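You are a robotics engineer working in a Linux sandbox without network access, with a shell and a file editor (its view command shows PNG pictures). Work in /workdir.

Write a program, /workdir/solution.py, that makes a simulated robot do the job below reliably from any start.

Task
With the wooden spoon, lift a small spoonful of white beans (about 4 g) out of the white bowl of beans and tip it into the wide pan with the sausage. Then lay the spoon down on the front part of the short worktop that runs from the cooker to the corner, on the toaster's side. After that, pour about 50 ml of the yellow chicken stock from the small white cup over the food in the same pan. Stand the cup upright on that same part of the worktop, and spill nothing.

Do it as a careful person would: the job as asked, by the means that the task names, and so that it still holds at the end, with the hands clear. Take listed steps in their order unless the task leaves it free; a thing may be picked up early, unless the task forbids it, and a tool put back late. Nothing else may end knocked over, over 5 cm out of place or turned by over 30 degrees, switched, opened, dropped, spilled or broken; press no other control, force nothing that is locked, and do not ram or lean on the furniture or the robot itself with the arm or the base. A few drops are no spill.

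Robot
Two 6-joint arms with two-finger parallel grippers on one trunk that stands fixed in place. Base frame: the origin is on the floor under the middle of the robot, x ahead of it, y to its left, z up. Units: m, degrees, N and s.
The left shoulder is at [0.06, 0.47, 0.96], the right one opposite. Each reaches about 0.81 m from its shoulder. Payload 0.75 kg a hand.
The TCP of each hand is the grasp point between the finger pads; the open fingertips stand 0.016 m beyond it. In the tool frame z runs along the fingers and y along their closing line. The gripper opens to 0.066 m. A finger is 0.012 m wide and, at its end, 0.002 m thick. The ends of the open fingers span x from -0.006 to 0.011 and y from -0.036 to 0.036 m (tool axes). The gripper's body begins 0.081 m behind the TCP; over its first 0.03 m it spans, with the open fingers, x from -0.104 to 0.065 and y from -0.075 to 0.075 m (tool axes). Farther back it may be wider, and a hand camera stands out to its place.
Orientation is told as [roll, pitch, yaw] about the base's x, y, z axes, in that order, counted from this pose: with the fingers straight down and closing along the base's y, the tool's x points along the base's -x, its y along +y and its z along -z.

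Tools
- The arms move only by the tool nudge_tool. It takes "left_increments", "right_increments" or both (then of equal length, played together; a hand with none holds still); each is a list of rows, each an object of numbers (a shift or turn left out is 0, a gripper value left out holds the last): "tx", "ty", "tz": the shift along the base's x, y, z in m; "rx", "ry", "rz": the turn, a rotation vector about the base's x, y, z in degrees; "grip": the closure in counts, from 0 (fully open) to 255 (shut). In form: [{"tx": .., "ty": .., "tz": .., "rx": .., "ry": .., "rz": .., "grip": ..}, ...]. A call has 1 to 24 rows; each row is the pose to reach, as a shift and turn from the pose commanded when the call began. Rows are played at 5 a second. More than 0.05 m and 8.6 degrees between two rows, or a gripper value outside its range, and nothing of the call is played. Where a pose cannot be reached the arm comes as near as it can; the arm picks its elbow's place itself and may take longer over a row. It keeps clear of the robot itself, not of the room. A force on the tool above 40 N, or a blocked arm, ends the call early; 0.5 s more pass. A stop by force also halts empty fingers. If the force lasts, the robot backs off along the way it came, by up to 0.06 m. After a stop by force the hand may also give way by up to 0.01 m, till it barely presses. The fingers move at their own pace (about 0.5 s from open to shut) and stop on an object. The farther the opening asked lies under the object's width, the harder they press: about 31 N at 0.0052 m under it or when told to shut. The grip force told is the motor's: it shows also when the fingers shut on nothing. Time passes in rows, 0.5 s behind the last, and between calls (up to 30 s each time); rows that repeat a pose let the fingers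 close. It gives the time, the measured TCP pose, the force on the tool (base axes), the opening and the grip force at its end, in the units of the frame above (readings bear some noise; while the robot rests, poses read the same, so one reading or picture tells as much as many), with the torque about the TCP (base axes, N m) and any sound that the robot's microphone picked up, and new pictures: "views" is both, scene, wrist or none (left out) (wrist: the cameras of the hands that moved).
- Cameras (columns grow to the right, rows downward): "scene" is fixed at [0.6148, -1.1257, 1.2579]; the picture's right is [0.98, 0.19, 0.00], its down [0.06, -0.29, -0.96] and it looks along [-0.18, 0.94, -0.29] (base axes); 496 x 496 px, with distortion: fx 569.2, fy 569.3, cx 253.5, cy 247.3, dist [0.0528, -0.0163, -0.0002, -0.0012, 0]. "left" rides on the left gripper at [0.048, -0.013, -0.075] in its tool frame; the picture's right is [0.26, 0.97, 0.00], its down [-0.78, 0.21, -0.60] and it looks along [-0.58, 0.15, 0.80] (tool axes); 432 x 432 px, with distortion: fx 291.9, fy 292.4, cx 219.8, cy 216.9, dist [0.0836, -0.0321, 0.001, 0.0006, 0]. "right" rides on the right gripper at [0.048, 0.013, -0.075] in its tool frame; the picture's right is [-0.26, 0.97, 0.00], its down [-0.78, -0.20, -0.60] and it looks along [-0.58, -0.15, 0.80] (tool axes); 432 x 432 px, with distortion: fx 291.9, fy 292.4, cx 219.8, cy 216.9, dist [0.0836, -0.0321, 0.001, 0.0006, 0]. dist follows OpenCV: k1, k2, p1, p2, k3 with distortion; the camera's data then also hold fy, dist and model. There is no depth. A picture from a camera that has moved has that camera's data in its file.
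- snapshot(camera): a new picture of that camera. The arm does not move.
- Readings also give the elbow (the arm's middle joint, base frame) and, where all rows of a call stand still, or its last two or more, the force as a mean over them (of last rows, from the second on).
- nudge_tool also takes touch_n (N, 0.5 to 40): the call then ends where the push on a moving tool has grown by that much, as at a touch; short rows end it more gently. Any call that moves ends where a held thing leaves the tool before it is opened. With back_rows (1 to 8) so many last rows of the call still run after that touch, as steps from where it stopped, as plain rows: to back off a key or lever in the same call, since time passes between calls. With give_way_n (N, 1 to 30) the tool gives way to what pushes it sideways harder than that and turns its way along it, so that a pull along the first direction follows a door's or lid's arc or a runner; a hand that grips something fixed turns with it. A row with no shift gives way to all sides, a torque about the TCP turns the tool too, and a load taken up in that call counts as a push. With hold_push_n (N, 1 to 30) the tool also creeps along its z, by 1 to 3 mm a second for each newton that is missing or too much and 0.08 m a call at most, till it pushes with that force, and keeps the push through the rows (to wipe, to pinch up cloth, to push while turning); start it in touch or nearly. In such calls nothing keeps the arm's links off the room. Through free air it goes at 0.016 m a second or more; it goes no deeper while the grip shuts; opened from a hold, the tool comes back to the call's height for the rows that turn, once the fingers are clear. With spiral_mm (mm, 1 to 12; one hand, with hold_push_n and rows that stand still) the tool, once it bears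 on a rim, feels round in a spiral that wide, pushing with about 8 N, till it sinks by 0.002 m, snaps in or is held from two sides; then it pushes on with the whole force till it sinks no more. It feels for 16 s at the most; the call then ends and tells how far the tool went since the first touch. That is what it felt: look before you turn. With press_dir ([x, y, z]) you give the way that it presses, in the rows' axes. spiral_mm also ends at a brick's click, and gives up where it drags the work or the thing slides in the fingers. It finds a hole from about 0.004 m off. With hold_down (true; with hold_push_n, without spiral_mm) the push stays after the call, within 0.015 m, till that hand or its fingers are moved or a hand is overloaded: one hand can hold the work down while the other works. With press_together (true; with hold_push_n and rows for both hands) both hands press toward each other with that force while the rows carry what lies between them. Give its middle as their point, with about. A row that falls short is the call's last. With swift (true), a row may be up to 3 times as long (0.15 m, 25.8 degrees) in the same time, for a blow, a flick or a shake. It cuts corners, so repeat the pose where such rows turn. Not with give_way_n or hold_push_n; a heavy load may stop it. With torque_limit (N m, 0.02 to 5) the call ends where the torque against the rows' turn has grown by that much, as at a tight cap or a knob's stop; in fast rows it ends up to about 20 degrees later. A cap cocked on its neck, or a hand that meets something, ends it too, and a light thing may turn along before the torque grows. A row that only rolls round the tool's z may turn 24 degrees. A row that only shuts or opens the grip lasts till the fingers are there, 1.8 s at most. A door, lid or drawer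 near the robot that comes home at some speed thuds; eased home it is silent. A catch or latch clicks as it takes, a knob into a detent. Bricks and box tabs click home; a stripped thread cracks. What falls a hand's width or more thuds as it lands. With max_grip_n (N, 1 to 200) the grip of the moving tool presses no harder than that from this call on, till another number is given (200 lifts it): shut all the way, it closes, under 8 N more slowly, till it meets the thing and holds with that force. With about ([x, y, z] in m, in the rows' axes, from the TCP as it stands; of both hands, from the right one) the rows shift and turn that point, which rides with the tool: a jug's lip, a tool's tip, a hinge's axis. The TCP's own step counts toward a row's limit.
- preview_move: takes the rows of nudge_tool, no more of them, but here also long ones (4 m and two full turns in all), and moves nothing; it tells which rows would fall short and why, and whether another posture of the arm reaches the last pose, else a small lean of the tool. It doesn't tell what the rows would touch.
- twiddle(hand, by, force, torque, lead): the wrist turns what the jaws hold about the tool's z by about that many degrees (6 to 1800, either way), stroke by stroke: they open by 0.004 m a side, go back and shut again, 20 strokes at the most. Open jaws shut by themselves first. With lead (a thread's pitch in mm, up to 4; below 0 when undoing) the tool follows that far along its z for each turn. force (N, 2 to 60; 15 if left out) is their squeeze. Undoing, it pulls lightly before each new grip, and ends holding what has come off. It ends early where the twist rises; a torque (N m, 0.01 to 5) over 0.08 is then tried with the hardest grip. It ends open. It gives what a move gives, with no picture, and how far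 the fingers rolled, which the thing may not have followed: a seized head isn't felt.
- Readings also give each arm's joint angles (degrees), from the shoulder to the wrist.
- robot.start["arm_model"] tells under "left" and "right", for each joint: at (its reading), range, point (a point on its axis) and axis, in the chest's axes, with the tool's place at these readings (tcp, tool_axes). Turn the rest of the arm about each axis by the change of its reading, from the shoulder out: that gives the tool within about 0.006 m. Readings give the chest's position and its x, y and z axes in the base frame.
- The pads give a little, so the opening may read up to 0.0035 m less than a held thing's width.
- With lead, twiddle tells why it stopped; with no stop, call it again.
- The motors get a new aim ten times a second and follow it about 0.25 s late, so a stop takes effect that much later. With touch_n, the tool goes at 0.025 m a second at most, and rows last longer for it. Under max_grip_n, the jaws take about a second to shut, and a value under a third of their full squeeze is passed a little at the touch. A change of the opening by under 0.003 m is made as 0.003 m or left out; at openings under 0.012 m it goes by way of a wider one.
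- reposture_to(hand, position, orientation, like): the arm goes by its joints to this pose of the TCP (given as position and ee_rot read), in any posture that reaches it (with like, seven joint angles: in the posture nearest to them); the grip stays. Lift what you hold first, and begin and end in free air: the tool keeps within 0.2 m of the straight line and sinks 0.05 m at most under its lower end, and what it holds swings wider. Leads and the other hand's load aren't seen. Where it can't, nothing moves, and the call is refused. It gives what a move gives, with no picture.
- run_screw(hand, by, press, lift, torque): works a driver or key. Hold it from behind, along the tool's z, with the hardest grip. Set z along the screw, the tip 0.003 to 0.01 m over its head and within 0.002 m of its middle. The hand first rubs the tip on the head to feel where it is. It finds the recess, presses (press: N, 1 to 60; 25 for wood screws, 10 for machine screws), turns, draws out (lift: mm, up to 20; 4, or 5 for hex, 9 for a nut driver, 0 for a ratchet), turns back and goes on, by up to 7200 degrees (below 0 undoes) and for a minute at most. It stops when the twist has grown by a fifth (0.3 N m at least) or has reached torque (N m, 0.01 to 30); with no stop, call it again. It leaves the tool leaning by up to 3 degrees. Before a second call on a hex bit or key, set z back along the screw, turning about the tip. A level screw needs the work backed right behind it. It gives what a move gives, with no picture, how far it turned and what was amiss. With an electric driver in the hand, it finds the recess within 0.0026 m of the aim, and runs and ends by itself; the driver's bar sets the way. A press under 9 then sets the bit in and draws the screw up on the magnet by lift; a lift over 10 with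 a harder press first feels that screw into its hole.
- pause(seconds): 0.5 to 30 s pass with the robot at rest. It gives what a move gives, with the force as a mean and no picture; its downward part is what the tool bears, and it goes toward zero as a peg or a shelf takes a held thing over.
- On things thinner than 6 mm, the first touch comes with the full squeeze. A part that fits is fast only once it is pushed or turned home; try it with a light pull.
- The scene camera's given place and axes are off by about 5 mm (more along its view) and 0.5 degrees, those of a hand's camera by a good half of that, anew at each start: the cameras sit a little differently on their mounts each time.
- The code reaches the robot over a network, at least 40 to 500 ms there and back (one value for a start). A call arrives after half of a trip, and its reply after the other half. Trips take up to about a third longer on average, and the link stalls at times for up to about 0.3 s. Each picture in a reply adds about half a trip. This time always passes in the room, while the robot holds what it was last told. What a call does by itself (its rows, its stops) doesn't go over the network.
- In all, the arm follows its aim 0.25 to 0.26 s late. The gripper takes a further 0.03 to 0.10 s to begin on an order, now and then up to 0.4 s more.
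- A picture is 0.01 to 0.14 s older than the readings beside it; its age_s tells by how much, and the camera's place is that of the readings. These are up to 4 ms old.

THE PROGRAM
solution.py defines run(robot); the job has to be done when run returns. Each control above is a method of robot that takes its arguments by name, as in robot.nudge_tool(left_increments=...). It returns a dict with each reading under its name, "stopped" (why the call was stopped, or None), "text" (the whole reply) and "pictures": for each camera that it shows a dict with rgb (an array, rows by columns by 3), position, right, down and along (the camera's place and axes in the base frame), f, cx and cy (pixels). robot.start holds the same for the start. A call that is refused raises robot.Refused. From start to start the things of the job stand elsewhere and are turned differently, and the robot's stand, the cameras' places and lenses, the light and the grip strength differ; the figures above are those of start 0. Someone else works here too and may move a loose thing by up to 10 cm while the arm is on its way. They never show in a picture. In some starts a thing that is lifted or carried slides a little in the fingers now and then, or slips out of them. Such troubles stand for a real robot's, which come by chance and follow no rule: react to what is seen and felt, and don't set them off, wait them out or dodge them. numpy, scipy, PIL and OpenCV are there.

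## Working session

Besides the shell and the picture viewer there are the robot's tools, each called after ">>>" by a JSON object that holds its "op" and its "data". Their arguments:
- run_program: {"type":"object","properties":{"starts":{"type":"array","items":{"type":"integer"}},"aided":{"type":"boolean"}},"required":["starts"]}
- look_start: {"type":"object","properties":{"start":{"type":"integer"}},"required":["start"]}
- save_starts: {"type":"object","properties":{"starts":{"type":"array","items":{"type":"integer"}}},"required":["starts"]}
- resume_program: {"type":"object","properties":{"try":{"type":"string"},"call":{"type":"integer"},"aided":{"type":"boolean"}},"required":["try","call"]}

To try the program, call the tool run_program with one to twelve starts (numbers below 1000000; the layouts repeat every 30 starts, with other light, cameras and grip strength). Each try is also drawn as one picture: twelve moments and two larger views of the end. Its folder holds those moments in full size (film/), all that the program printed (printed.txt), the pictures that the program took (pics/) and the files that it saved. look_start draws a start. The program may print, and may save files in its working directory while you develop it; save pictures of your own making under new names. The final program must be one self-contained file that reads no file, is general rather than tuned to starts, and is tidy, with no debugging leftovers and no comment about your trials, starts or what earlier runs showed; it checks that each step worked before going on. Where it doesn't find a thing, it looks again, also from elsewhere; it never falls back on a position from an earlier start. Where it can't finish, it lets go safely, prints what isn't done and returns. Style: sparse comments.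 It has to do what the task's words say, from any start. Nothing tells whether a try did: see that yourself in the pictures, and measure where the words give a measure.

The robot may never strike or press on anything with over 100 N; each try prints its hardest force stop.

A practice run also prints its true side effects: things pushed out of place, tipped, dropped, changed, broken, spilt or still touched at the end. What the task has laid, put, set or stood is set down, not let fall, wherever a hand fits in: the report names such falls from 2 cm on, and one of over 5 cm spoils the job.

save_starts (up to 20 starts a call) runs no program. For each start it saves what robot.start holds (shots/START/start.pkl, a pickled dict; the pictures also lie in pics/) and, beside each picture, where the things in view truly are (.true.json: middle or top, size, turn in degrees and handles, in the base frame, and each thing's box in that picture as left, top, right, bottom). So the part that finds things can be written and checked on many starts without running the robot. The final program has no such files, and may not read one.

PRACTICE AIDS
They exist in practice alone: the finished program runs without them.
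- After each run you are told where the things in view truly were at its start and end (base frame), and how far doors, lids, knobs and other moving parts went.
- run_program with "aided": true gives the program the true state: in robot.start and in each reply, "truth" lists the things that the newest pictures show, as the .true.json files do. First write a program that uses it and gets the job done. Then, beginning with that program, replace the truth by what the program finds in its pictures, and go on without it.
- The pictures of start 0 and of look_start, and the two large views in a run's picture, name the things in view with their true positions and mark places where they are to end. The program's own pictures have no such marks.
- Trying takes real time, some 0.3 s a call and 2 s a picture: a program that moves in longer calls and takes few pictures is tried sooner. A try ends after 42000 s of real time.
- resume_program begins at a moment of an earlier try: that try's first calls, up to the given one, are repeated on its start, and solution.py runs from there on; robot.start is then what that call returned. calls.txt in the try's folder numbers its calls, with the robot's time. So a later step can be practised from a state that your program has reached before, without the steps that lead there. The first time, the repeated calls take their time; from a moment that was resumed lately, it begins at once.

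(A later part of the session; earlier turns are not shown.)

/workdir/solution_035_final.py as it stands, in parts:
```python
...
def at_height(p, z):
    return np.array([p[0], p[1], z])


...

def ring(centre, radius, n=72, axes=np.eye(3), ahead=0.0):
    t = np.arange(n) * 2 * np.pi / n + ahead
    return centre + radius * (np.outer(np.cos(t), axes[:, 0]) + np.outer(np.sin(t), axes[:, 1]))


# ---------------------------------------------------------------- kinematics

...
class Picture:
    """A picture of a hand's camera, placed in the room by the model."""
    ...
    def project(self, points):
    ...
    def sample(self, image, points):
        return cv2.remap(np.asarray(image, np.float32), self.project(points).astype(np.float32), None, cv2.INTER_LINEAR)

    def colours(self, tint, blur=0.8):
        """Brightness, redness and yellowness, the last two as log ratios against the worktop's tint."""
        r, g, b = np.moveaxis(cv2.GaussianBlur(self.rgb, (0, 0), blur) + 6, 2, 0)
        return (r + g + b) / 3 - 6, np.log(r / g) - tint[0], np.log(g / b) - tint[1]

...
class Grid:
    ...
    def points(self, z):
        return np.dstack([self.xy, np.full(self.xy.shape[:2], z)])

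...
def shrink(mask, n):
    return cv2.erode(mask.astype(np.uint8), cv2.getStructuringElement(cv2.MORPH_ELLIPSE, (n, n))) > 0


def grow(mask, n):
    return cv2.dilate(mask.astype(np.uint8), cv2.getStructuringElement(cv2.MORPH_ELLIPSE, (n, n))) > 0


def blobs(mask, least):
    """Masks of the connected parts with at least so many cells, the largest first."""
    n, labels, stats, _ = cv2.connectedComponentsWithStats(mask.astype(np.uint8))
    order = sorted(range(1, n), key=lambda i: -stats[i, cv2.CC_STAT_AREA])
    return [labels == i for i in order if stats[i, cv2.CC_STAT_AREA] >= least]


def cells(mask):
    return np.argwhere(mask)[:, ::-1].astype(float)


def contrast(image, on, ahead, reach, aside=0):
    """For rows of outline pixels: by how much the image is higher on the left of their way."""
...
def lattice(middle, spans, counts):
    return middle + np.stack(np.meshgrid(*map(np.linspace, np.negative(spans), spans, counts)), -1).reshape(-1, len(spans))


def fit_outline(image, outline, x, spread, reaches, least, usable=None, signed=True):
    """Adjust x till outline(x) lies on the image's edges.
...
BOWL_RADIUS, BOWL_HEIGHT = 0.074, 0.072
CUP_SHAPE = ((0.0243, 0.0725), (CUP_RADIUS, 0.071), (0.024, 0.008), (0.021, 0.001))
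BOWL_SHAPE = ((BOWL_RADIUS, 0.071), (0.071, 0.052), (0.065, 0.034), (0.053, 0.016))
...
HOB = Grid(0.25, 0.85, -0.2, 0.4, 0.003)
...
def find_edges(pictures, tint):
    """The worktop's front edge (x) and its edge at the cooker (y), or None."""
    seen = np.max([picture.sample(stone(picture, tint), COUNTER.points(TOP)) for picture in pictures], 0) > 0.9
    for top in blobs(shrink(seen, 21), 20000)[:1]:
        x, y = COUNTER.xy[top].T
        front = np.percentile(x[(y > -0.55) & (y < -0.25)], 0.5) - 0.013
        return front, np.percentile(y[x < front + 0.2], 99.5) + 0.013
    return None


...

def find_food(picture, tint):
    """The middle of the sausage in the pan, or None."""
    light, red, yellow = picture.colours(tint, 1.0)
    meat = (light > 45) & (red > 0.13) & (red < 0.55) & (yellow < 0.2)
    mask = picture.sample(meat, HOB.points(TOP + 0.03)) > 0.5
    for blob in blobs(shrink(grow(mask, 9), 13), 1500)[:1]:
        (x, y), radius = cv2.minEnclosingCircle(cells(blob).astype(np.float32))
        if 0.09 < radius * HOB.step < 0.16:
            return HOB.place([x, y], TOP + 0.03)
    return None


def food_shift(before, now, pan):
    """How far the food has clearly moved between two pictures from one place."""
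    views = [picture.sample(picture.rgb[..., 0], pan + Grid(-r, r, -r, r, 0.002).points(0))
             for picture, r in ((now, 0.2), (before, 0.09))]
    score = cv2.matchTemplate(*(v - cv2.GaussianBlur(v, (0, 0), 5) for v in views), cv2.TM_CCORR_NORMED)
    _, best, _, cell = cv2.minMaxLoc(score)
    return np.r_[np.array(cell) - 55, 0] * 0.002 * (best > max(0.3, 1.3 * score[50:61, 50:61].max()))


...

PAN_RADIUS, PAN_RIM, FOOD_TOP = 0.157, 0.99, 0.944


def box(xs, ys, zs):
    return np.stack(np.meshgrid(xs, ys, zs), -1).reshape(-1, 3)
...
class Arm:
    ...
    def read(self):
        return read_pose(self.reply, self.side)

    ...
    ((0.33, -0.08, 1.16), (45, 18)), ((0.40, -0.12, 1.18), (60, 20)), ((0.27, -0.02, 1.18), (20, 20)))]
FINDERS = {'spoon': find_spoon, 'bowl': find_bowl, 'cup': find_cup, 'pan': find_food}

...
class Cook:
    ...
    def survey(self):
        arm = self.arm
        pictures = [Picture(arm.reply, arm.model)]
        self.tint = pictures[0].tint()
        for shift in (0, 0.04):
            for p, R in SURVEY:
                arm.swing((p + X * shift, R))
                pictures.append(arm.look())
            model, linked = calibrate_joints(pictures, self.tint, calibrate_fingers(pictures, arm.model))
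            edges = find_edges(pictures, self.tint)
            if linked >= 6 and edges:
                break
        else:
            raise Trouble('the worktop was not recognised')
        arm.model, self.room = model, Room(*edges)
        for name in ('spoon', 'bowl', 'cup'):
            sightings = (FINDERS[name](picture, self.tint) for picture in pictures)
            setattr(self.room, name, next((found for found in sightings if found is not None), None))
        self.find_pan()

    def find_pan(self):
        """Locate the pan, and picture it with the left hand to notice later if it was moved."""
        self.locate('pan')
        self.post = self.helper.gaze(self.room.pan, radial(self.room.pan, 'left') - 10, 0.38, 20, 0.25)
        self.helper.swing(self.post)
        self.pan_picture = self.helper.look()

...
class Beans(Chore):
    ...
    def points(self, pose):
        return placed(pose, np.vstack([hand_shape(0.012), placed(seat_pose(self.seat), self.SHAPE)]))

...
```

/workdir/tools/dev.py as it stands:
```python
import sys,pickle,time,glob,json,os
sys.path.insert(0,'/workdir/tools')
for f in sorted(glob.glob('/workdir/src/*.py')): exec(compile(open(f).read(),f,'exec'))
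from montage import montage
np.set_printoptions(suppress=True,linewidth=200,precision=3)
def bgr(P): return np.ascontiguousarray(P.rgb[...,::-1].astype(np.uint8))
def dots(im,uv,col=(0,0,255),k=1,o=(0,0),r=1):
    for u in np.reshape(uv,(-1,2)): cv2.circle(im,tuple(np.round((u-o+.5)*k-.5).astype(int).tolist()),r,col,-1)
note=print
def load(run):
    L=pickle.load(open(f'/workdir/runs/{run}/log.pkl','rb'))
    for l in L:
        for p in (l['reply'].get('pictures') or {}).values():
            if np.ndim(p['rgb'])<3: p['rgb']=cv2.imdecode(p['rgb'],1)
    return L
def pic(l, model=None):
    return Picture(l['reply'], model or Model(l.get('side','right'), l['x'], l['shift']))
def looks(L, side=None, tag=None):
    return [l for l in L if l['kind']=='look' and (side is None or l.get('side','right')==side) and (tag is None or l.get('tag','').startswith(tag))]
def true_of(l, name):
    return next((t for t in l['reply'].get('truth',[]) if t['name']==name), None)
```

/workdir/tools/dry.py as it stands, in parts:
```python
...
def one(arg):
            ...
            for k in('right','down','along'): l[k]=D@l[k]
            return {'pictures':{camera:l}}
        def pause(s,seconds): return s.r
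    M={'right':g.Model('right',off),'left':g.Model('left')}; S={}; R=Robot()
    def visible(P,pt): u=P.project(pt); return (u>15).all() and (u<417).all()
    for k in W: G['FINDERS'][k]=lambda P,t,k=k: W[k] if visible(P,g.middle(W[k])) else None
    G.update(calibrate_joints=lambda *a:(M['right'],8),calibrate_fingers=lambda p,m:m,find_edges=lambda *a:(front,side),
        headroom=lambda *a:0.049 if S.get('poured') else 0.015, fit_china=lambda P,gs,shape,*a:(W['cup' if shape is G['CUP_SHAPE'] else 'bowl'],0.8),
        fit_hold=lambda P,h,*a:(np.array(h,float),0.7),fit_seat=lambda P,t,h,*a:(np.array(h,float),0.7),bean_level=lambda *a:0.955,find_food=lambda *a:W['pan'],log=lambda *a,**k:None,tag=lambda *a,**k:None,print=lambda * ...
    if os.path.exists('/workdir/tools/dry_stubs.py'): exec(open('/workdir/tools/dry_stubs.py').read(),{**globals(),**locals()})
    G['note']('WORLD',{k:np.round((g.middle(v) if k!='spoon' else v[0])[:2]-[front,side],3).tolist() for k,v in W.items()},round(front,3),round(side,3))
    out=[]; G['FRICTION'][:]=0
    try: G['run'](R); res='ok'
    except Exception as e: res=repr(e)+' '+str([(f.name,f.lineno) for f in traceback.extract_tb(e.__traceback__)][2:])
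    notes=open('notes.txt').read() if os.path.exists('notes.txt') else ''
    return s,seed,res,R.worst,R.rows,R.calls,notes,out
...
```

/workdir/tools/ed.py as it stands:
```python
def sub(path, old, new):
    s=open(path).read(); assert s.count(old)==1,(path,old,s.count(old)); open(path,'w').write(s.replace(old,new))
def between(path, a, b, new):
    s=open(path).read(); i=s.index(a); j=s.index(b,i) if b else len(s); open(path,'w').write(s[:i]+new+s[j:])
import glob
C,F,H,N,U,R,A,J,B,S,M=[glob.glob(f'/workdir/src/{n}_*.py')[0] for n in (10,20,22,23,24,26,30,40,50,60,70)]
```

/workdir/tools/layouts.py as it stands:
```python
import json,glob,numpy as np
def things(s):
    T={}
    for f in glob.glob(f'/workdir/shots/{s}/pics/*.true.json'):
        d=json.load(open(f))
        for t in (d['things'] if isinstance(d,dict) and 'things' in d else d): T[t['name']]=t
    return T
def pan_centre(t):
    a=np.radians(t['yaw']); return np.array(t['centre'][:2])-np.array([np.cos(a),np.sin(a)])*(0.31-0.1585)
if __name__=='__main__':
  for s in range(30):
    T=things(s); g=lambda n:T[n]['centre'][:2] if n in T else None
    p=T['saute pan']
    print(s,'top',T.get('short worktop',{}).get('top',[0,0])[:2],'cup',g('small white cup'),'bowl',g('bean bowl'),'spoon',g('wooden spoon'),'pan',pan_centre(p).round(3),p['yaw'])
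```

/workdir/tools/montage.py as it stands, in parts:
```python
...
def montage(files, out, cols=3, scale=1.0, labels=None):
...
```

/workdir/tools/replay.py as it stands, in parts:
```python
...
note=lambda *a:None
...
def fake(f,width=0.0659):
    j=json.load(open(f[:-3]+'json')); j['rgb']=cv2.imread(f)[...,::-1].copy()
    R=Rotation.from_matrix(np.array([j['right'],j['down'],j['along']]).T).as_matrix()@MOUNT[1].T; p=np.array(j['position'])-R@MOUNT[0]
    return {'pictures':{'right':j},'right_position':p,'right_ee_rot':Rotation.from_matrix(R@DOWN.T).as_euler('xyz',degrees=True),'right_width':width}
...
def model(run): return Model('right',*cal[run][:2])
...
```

View /workdir/view/a.png

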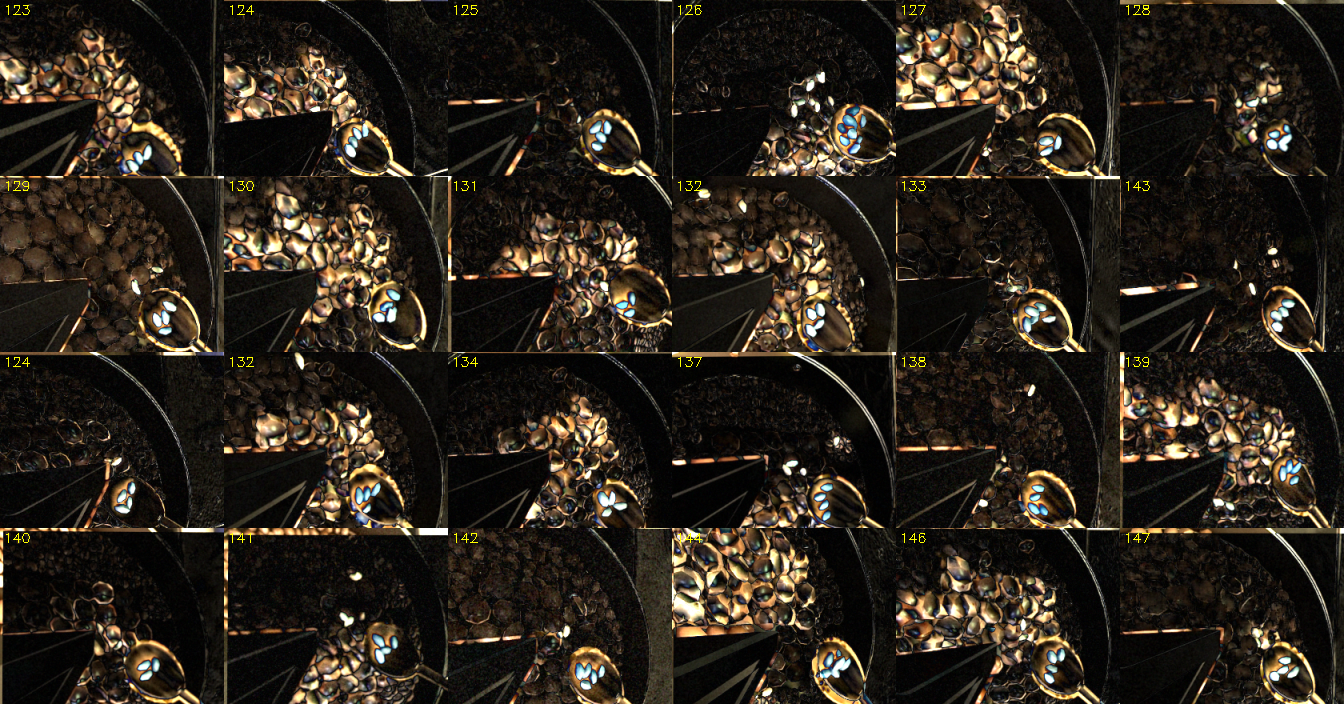

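View /workdir/view/b.png

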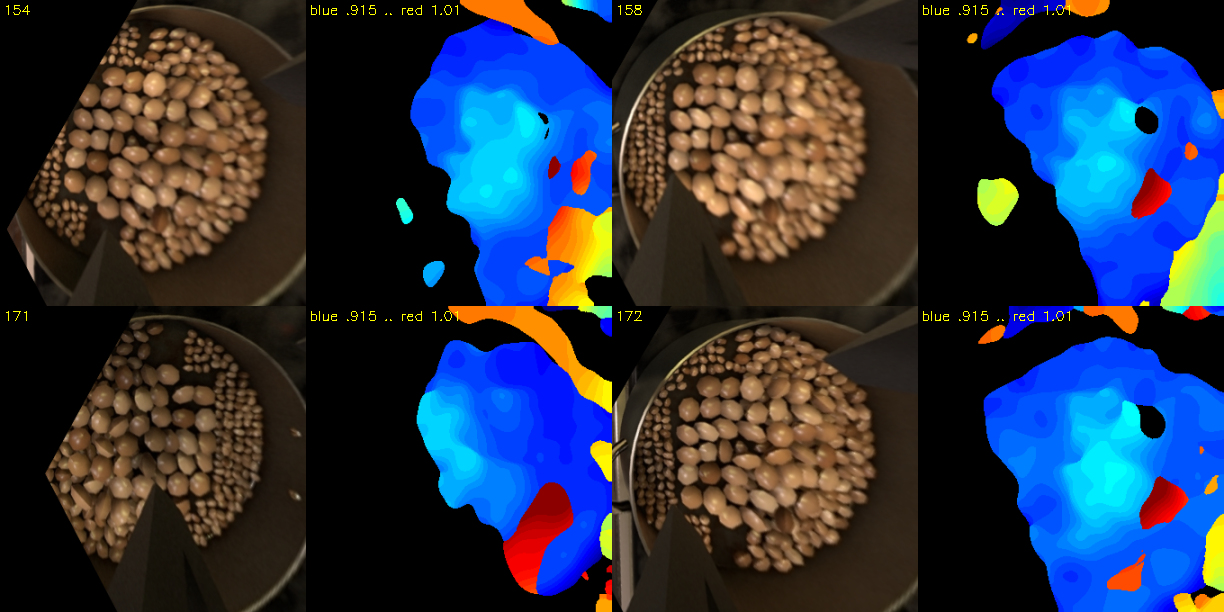

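```bash
cd /workdir && cat > /tmp/e4.py <<'EOF'
exec(open('tools/ed.py').read())
sub(R, "PAN_RADIUS, PAN_RIM, FOOD_TOP = 0.157, 0.99, 0.944\n\n\n", "")
sub(F, "CUP_SHAPE = ", "PAN_RADIUS, PAN_RIM, FOOD_TOP = 0.157, 0.99, 0.944\nCUP_SHAPE = ")
between(F, "def find_food(", "def food_shift", '''def find_pan(picture, tint):
    """The middle of the food in the pan, found by the rim that runs round the sausage, or None."""
    light, red, yellow = picture.colours(tint)
    meat = (light > 45) & (red > 0.13) & (red < 0.55) & (yellow < 0.2)
    image = np.log(light + 10)

    def outline(v):
        return [picture.project(ring(v[..., None, :], PAN_RADIUS, 90, ahead)) for ahead in (0, 0.01)]

    for blob in blobs(shrink(grow(picture.sample(meat, HOB.points(FOOD_TOP)) > 0.5, 9), 13), 1200)[:2]:
        places = lattice(HOB.place(cells(blob).mean(0), PAN_RIM), (0.09, 0.09, 0), (73, 73, 1))
        place = places[np.clip(contrast(image, *outline(places), 2), -0.8, 0.6).sum(1).argmax()]
        place, good = fit_outline(image, outline, place, np.array([0.01, 0.01, 0.0005]), (4, 3), 0.04)
        note('rim', place, good.mean())  #D
        if good.mean() > 0.3:
            return at_height(place, FOOD_TOP)
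    return None


''')
between(C, "def ring(", "# ------", '''def ring(centre, radius, n=72, ahead=0.0):
    t = np.arange(n) * 2 * np.pi / n + ahead
    return centre + radius * np.stack([np.cos(t), np.sin(t), 0 * t], 1)


''')
sub(J, "'pan': find_food", "'pan': find_pan")
for p in (J,S): 
    s=open(p).read().replace('.find_pan()','.sight_pan()').replace('def find_pan(self)','def sight_pan(self)'); open(p,'w').write(s)
sub(F, """        return front, np.percentile(y[x < front + 0.2], 99.5) + 0.013
""", """        ends = [y[np.abs(x - front - deep) < 0.01].max(initial=-1) for deep in np.arange(0.02, 0.25, 0.02)]
        return front, np.median(ends) + 0.012
""")
EOF
python3 /tmp/e4.py; grep -n "ring(" src/*.py | grep -v bearing | cut -c1-170; sed -i 's/find_food=/find_pan=/' tools/dry.py; cat > /tmp/ev3.py <<'EOF'
__name__='x'
exec(open('/workdir/tools/replay.py').read())
N=[];note=lambda *a:N.append(a)
S=pickle.load(open('/workdir/sets/pans.pkl','rb')); R=[]
for s in S:
    m=model(s['run']); t=cal[s['run']][2]; mm=lambda v:np.round(v*1000).astype(int).tolist(); out=[]
    for f in s['pans']+s['survey'][7:]:
        P=Picture(fake(f),m); N[:]=[('',np.zeros(3),0)]; p=find_pan(P,t); out.append((mm(N[-1][1]-at_height(s['pan'],PAN_RIM)),round(float(N[-1][2]),2))); R.append((N[-1][2],N[-1][1],P,s['run'][9:]))
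    print(s['run'][9:],*out)
R.sort(key=lambda r:r[0]); ims=[]
for g,p,P,n in R[:12]:
    im=bgr(P); dots(im,P.project(ring(p,PAN_RADIUS,45))); ims.append(im[:300])
montage(ims,'/workdir/view/a.png',4,0.75,[f'{r[3]} {r[0]:.2f}' for r in R[:12]])
EOF
OMP_NUM_THREADS=1 python3 /tmp/ev3.py | tail -32
```

```text
src/10_core.py:73:def ring(centre, radius, n=72, ahead=0.0):
src/20_find.py:76:    on = np.vstack([ring(Z * h, r) for r, h in shape])
src/20_find.py:133:        return [picture.project(ring(v[..., None, :], PAN_RADIUS, 90, ahead)) for ahead in (0, 0.01)]
src/60_stock.py:12:    SHAPE = np.vstack([ring(Z * h, CUP_RADIUS, 16) for h in (0.002, 0.036, CUP_HEIGHT)])
src/60_stock.py:179:    def bring(self, final):
src/60_stock.py:196:        plan = self.bring(final)
src/60_stock.py:220:        spots = [s for s in spots[np.argsort(cost)] if room.sunk(ring(s, CUP_RADIUS, 16), 0.045) <= 0]
138 ([-11, -10, 2], 0.74) ([-11, -10, 1], 0.73) ([-10, -12, 2], 0.61)
139 ([-19, -5, 1], 0.78) ([-19, -5, 1], 0.79) ([-20, -8, 1], 0.64)
140 ([6, -5, 2], 0.74) ([5, -5, 2], 0.76) ([5, -7, 2], 0.66)
141 ([-2, -6, 1], 0.41) ([-2, -6, 1], 0.4) ([-2, -9, 1], 0.36)
142 ([7, 6, 0], 0.51) ([7, 6, 0], 0.52) ([4, 3, 1], 0.49)
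144 ([-16, -6, 3], 0.78) ([-16, -6, 3], 0.81) ([-16, -9, 3], 0.99)
146 ([-14, -4, 1], 0.67) ([-14, -4, 1], 0.63) ([-14, -7, 2], 0.59)
147 ([-15, -9, 1], 0.78) ([-15, -9, 1], 0.76) ([-15, -13, 2], 0.63)
149 ([-10, -5, 3], 0.74) ([-10, -5, 3], 0.74) ([-9, -7, 2], 0.56)
150 ([-10, -9, 3], 0.61) ([-11, -9, 3], 0.62) ([-9, -11, 2], 0.59)
151 ([-20, -10, 2], 0.77) ([-21, -10, 2], 0.79) ([-21, -12, 1], 0.42)
152 ([-21, -6, 2], 0.54) ([-21, -6, 2], 0.69) ([-21, -8, 1], 0.4)
153 ([14, 0, 0], 0.53) ([14, 1, 0], 0.57) ([5, -11, 1], 0.33)
154 ([4, 1, 1], 0.37) ([4, 1, 1], 0.4) ([4, 2, 0], 0.43)
155 ([-10, -10, 2], 0.6) ([-10, -10, 2], 0.71) ([-9, -12, 1], 0.41)
156 ([5, -5, 1], 0.44) ([6, -5, 1], 0.43) ([6, -7, 1], 0.4)
157 ([-8, -10, 3], 0.72) ([-8, -10, 2], 0.73) ([-7, -12, 2], 0.56)
158 ([-12, -4, 3], 0.77) ([-12, -4, 2], 0.79) ([-10, -6, 2], 0.48)
159 ([-16, -11, 1], 0.8) ([-16, -11, 1], 0.79) ([-16, -14, 1], 0.49)
160 ([-14, -4, 1], 0.73) ([-14, -4, 1], 0.73) ([-14, -7, 1], 0.73)
161 ([-20, -8, 1], 0.63) ([-20, -8, 0], 0.64) ([-20, -10, 1], 0.5)
162 ([15, 8, -1], 0.51) ([14, 7, 0], 0.48) ([12, 4, 0], 0.34)
163 ([-9, -9, 2], 0.58) ([-9, -10, 2], 0.53) ([-8, -11, 1], 0.37)
164 ([-15, -8, 3], 0.77) ([-15, -8, 3], 0.76) ([-15, -10, 3], 0.7)
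165 ([-17, -2, 2], 0.63) ([-18, -3, 2], 0.79) ([-17, -6, 2], 0.98)
166 ([-22, -11, 1], 0.8) ([-22, -11, 2], 0.78) ([-22, -13, 2], 0.92)
167 ([11, -5, 2], 0.69) ([10, -5, 2], 0.67) ([11, -7, 1], 0.48)
168 ([-11, -10, 1], 0.78) ([-11, -10, 1], 0.8) ([-10, -13, 2], 0.61)
169 ([-18, -6, -1], 0.76) ([-18, -6, -1], 0.73) ([-19, -10, -1], 0.63)
170 ([5, -3, 2], 0.8) ([5, -3, 1], 0.79) ([5, -6, 2], 0.63)
171 ([-3, -7, 1], 0.39) ([-2, -7, 1], 0.4) ([-1, -9, 1], 0.37)
172 ([5, 5, 1], 0.5) ([6, 6, 0], 0.49) ([5, 5, 0], 0.42)
```

View /workdir/view/a.png

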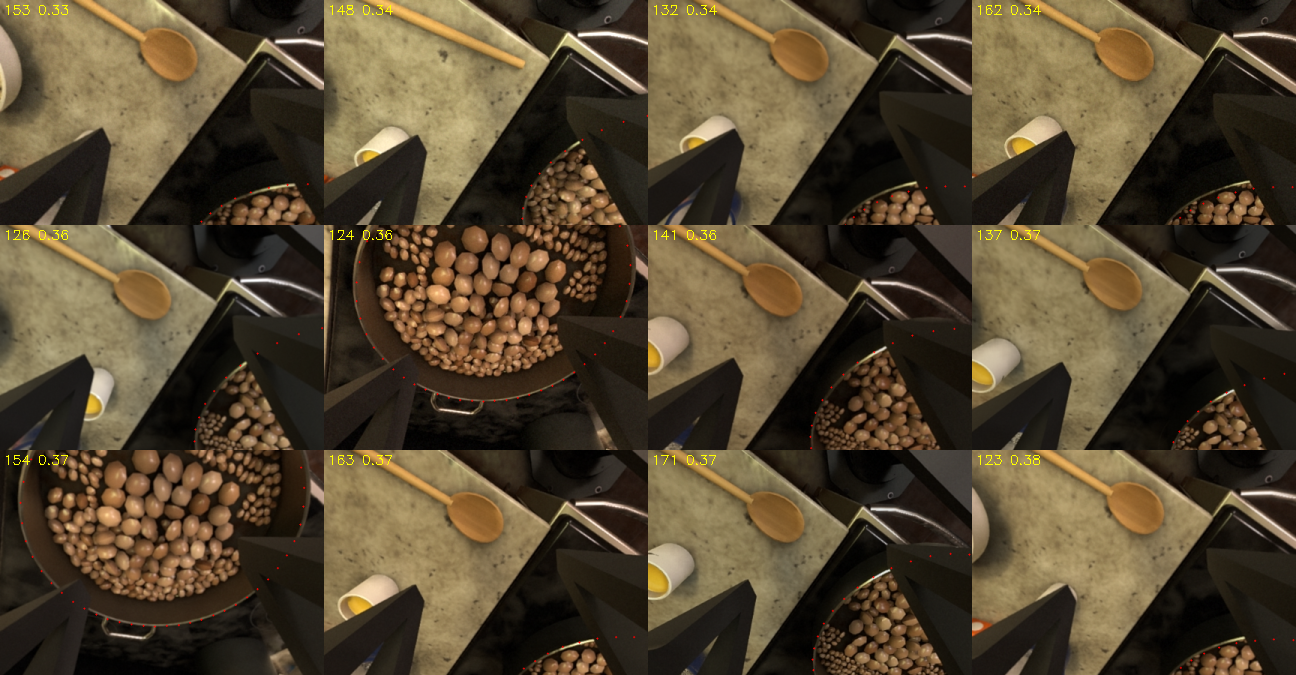

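```bash
cd /workdir && ls && wc -l src/* && cat build.sh && cat src/40_job.py
```

```text
__pycache__
build.sh
dev
pics
runs
sets
shots
solution.py
solution_035_final.py
src
src_bak_023
src_bak_027
src_bak_030
src_bak_032
src_bak_034
src_bak_037
start0
tools
view
  372 src/10_core.py
  166 src/20_find.py
   59 src/22_held.py
   46 src/23_count.py
  105 src/24_cup.py
   60 src/26_room.py
  161 src/30_arm.py
  131 src/40_job.py
  386 src/50_beans.py
  277 src/60_stock.py
   39 src/70_run.py
 1802 total
#!/bin/bash
# build.sh [experiment.py] -> solution.py with debug hooks;  build.sh final -> stripped
cd /workdir
if [ "$1" = final ]; then cat src/*.py | grep -v '#D$' > solution.py
else { cat src/*.py; cat dev/debug.py; [ -n "$1" ] && cat "$@"; echo 'run = debugged(run)'; } > solution.py; fi
python3 -m py_compile solution.py


# ---------------------------------------------------------------- the job

SURVEY = [(np.array(p), aim(*angles)) for p, angles in (
    ((0.33, -0.36, 1.15), (0, -6)), ((0.33, -0.27, 1.10), (-40, 0)), ((0.36, -0.2, 1.10), (-70, 10)),
    ((0.38, -0.33, 1.12), (-30, -15)), ((0.28, -0.42, 1.07), (15, 10)), ((0.33, -0.55, 1.10), (65, 0, 10)),
    ((0.33, -0.2, 1.15), (45, -5)))]
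PAN_VIEWS = [(np.array(p), aim(*angles)) for p, angles in (
    ((0.33, -0.08, 1.16), (45, 18)), ((0.40, -0.12, 1.18), (60, 20)), ((0.27, -0.02, 1.18), (20, 20)))]
FINDERS = {'spoon': find_spoon, 'bowl': find_bowl, 'cup': find_cup, 'pan': find_pan}


def radial(p, side='right'):
    return bearing(p - SHOULDER[side])


def middle(found):
    return found[0] - found[1] * 0.06 if isinstance(found, tuple) else found


class Cook:
    """The two arms and what is known of the room."""

    def __init__(self, robot):
        self.robot, self.arm, self.helper = robot, Arm(robot, 'right'), Arm(robot, 'left')
        self.room = self.tint = self.post = self.pan_picture = None

    def survey(self):
        arm = self.arm
        pictures = [Picture(arm.reply, arm.model)]
        self.tint = pictures[0].tint()
        for shift in (0, 0.04):
            for p, R in SURVEY:
                arm.swing((p + X * shift, R))
                pictures.append(arm.look())
                tag('survey')  #D
            model, linked = calibrate_joints(pictures, self.tint, calibrate_fingers(pictures, arm.model))
            edges = find_edges(pictures, self.tint)
            note('model', linked, model.x, edges)  #D
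            if linked >= 6 and edges:
                break
        else:
            raise Trouble('the worktop was not recognised')
        arm.model, self.room = model, Room(*edges)
        names = 'spoon', 'bowl', 'cup'
        for name in names:
            sightings = (FINDERS[name](picture, self.tint) for picture in pictures)
            setattr(self.room, name, next((found for found in sightings if found is not None), None))
        for name in names:
            if getattr(self.room, name) is None:
                self.locate(name)
        self.sight_pan()

    def sight_pan(self):
        """Locate the pan, and picture it with the left hand to notice later if it was moved."""
        self.locate('pan')
        self.post = self.helper.gaze(self.room.pan, radial(self.room.pan, 'left') - 10, 0.38, 20, 0.25)
        self.helper.swing(self.post)
        self.pan_picture = self.helper.look()

    def pan_moved(self):
        self.helper.swing(self.post)
        picture = self.helper.look()
        tag('post')  #D
        shift = food_shift(self.pan_picture, picture, self.room.pan)
        if shift.any():
            self.room.pan, self.pan_picture = self.room.pan + shift, picture
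        return shift.any()

    def views_of(self, spot, heading, ways):
        for aside, distance in ways:
            try:
                yield self.arm.gaze(at_height(spot, 0.96), heading + aside, distance, -3)
            except Trouble:
                pass

    def views(self, name):
        """Poses from which to look for the thing: where it was last seen, then all over the worktop."""
        room, known = self.room, getattr(self.room, name)
        if name == 'pan':
            yield from PAN_VIEWS + SURVEY
            return
        if known is not None:
            heading = bearing(known[1]) if name == 'spoon' else radial(known)
            yield from self.views_of(middle(known), heading, ((0, 0.2), (-35, 0.23), (35, 0.23)))
        yield from SURVEY
        for along, deep in product(np.arange(0.04, 0.5, 0.085), (0.21, 0.1)):
            spot = np.array([room.front + deep, room.side - along, TOP])
            yield from self.views_of(spot, radial(spot), [(0, 0.23)])

    def locate(self, name):
        """Look for the thing; tells the picture that showed it."""
        for pose in self.views(name):
            self.arm.swing(pose, grip=OPEN)
            picture = self.arm.look()
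            found = FINDERS[name](picture, self.tint)
            tag(name); note(name, found)  #D
            if found is not None:
                setattr(self.room, name, found)
                return picture
        raise Trouble(f'the {name} is not to be seen')

    def watch(self, name):
        """Look at the thing till two looks agree; tells the last picture."""
        last = None
        for _ in range(6):
            picture = self.locate(name)
            place = middle(getattr(self.room, name))
            if last is not None and apart(place, last) < 0.004:
                return picture
            last = place
        raise Trouble(f'the {name} does not stay in one place')


class Chore:
    """Work with a thing in the right hand; points(pose) wraps hand and thing."""

    def __init__(self, cook):
        self.cook, self.arm, self.helper, self.room = cook, cook.arm, cook.helper, cook.room

    def clear(self, pose, margin, skip=()):
        return self.room.sunk(self.points(pose), margin, skip) <= 0

    def fits(self, poses, margin, skip=()):
        return self.arm.model.reaches(*poses) and all(self.clear(pose, margin, skip) for pose in poses)

    def carry(self, pose, pace=1.0):
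        """Carry the thing to the pose, no nearer to anything than at the two ends."""
        margin = next((m for m in (0.01, 0.005, 0) if all(self.clear(end, m + 0.001) for end in (self.arm.goal, pose))), -0.01)
        self.arm.carry(pose, lambda passed: self.clear(passed, margin), pace)
```

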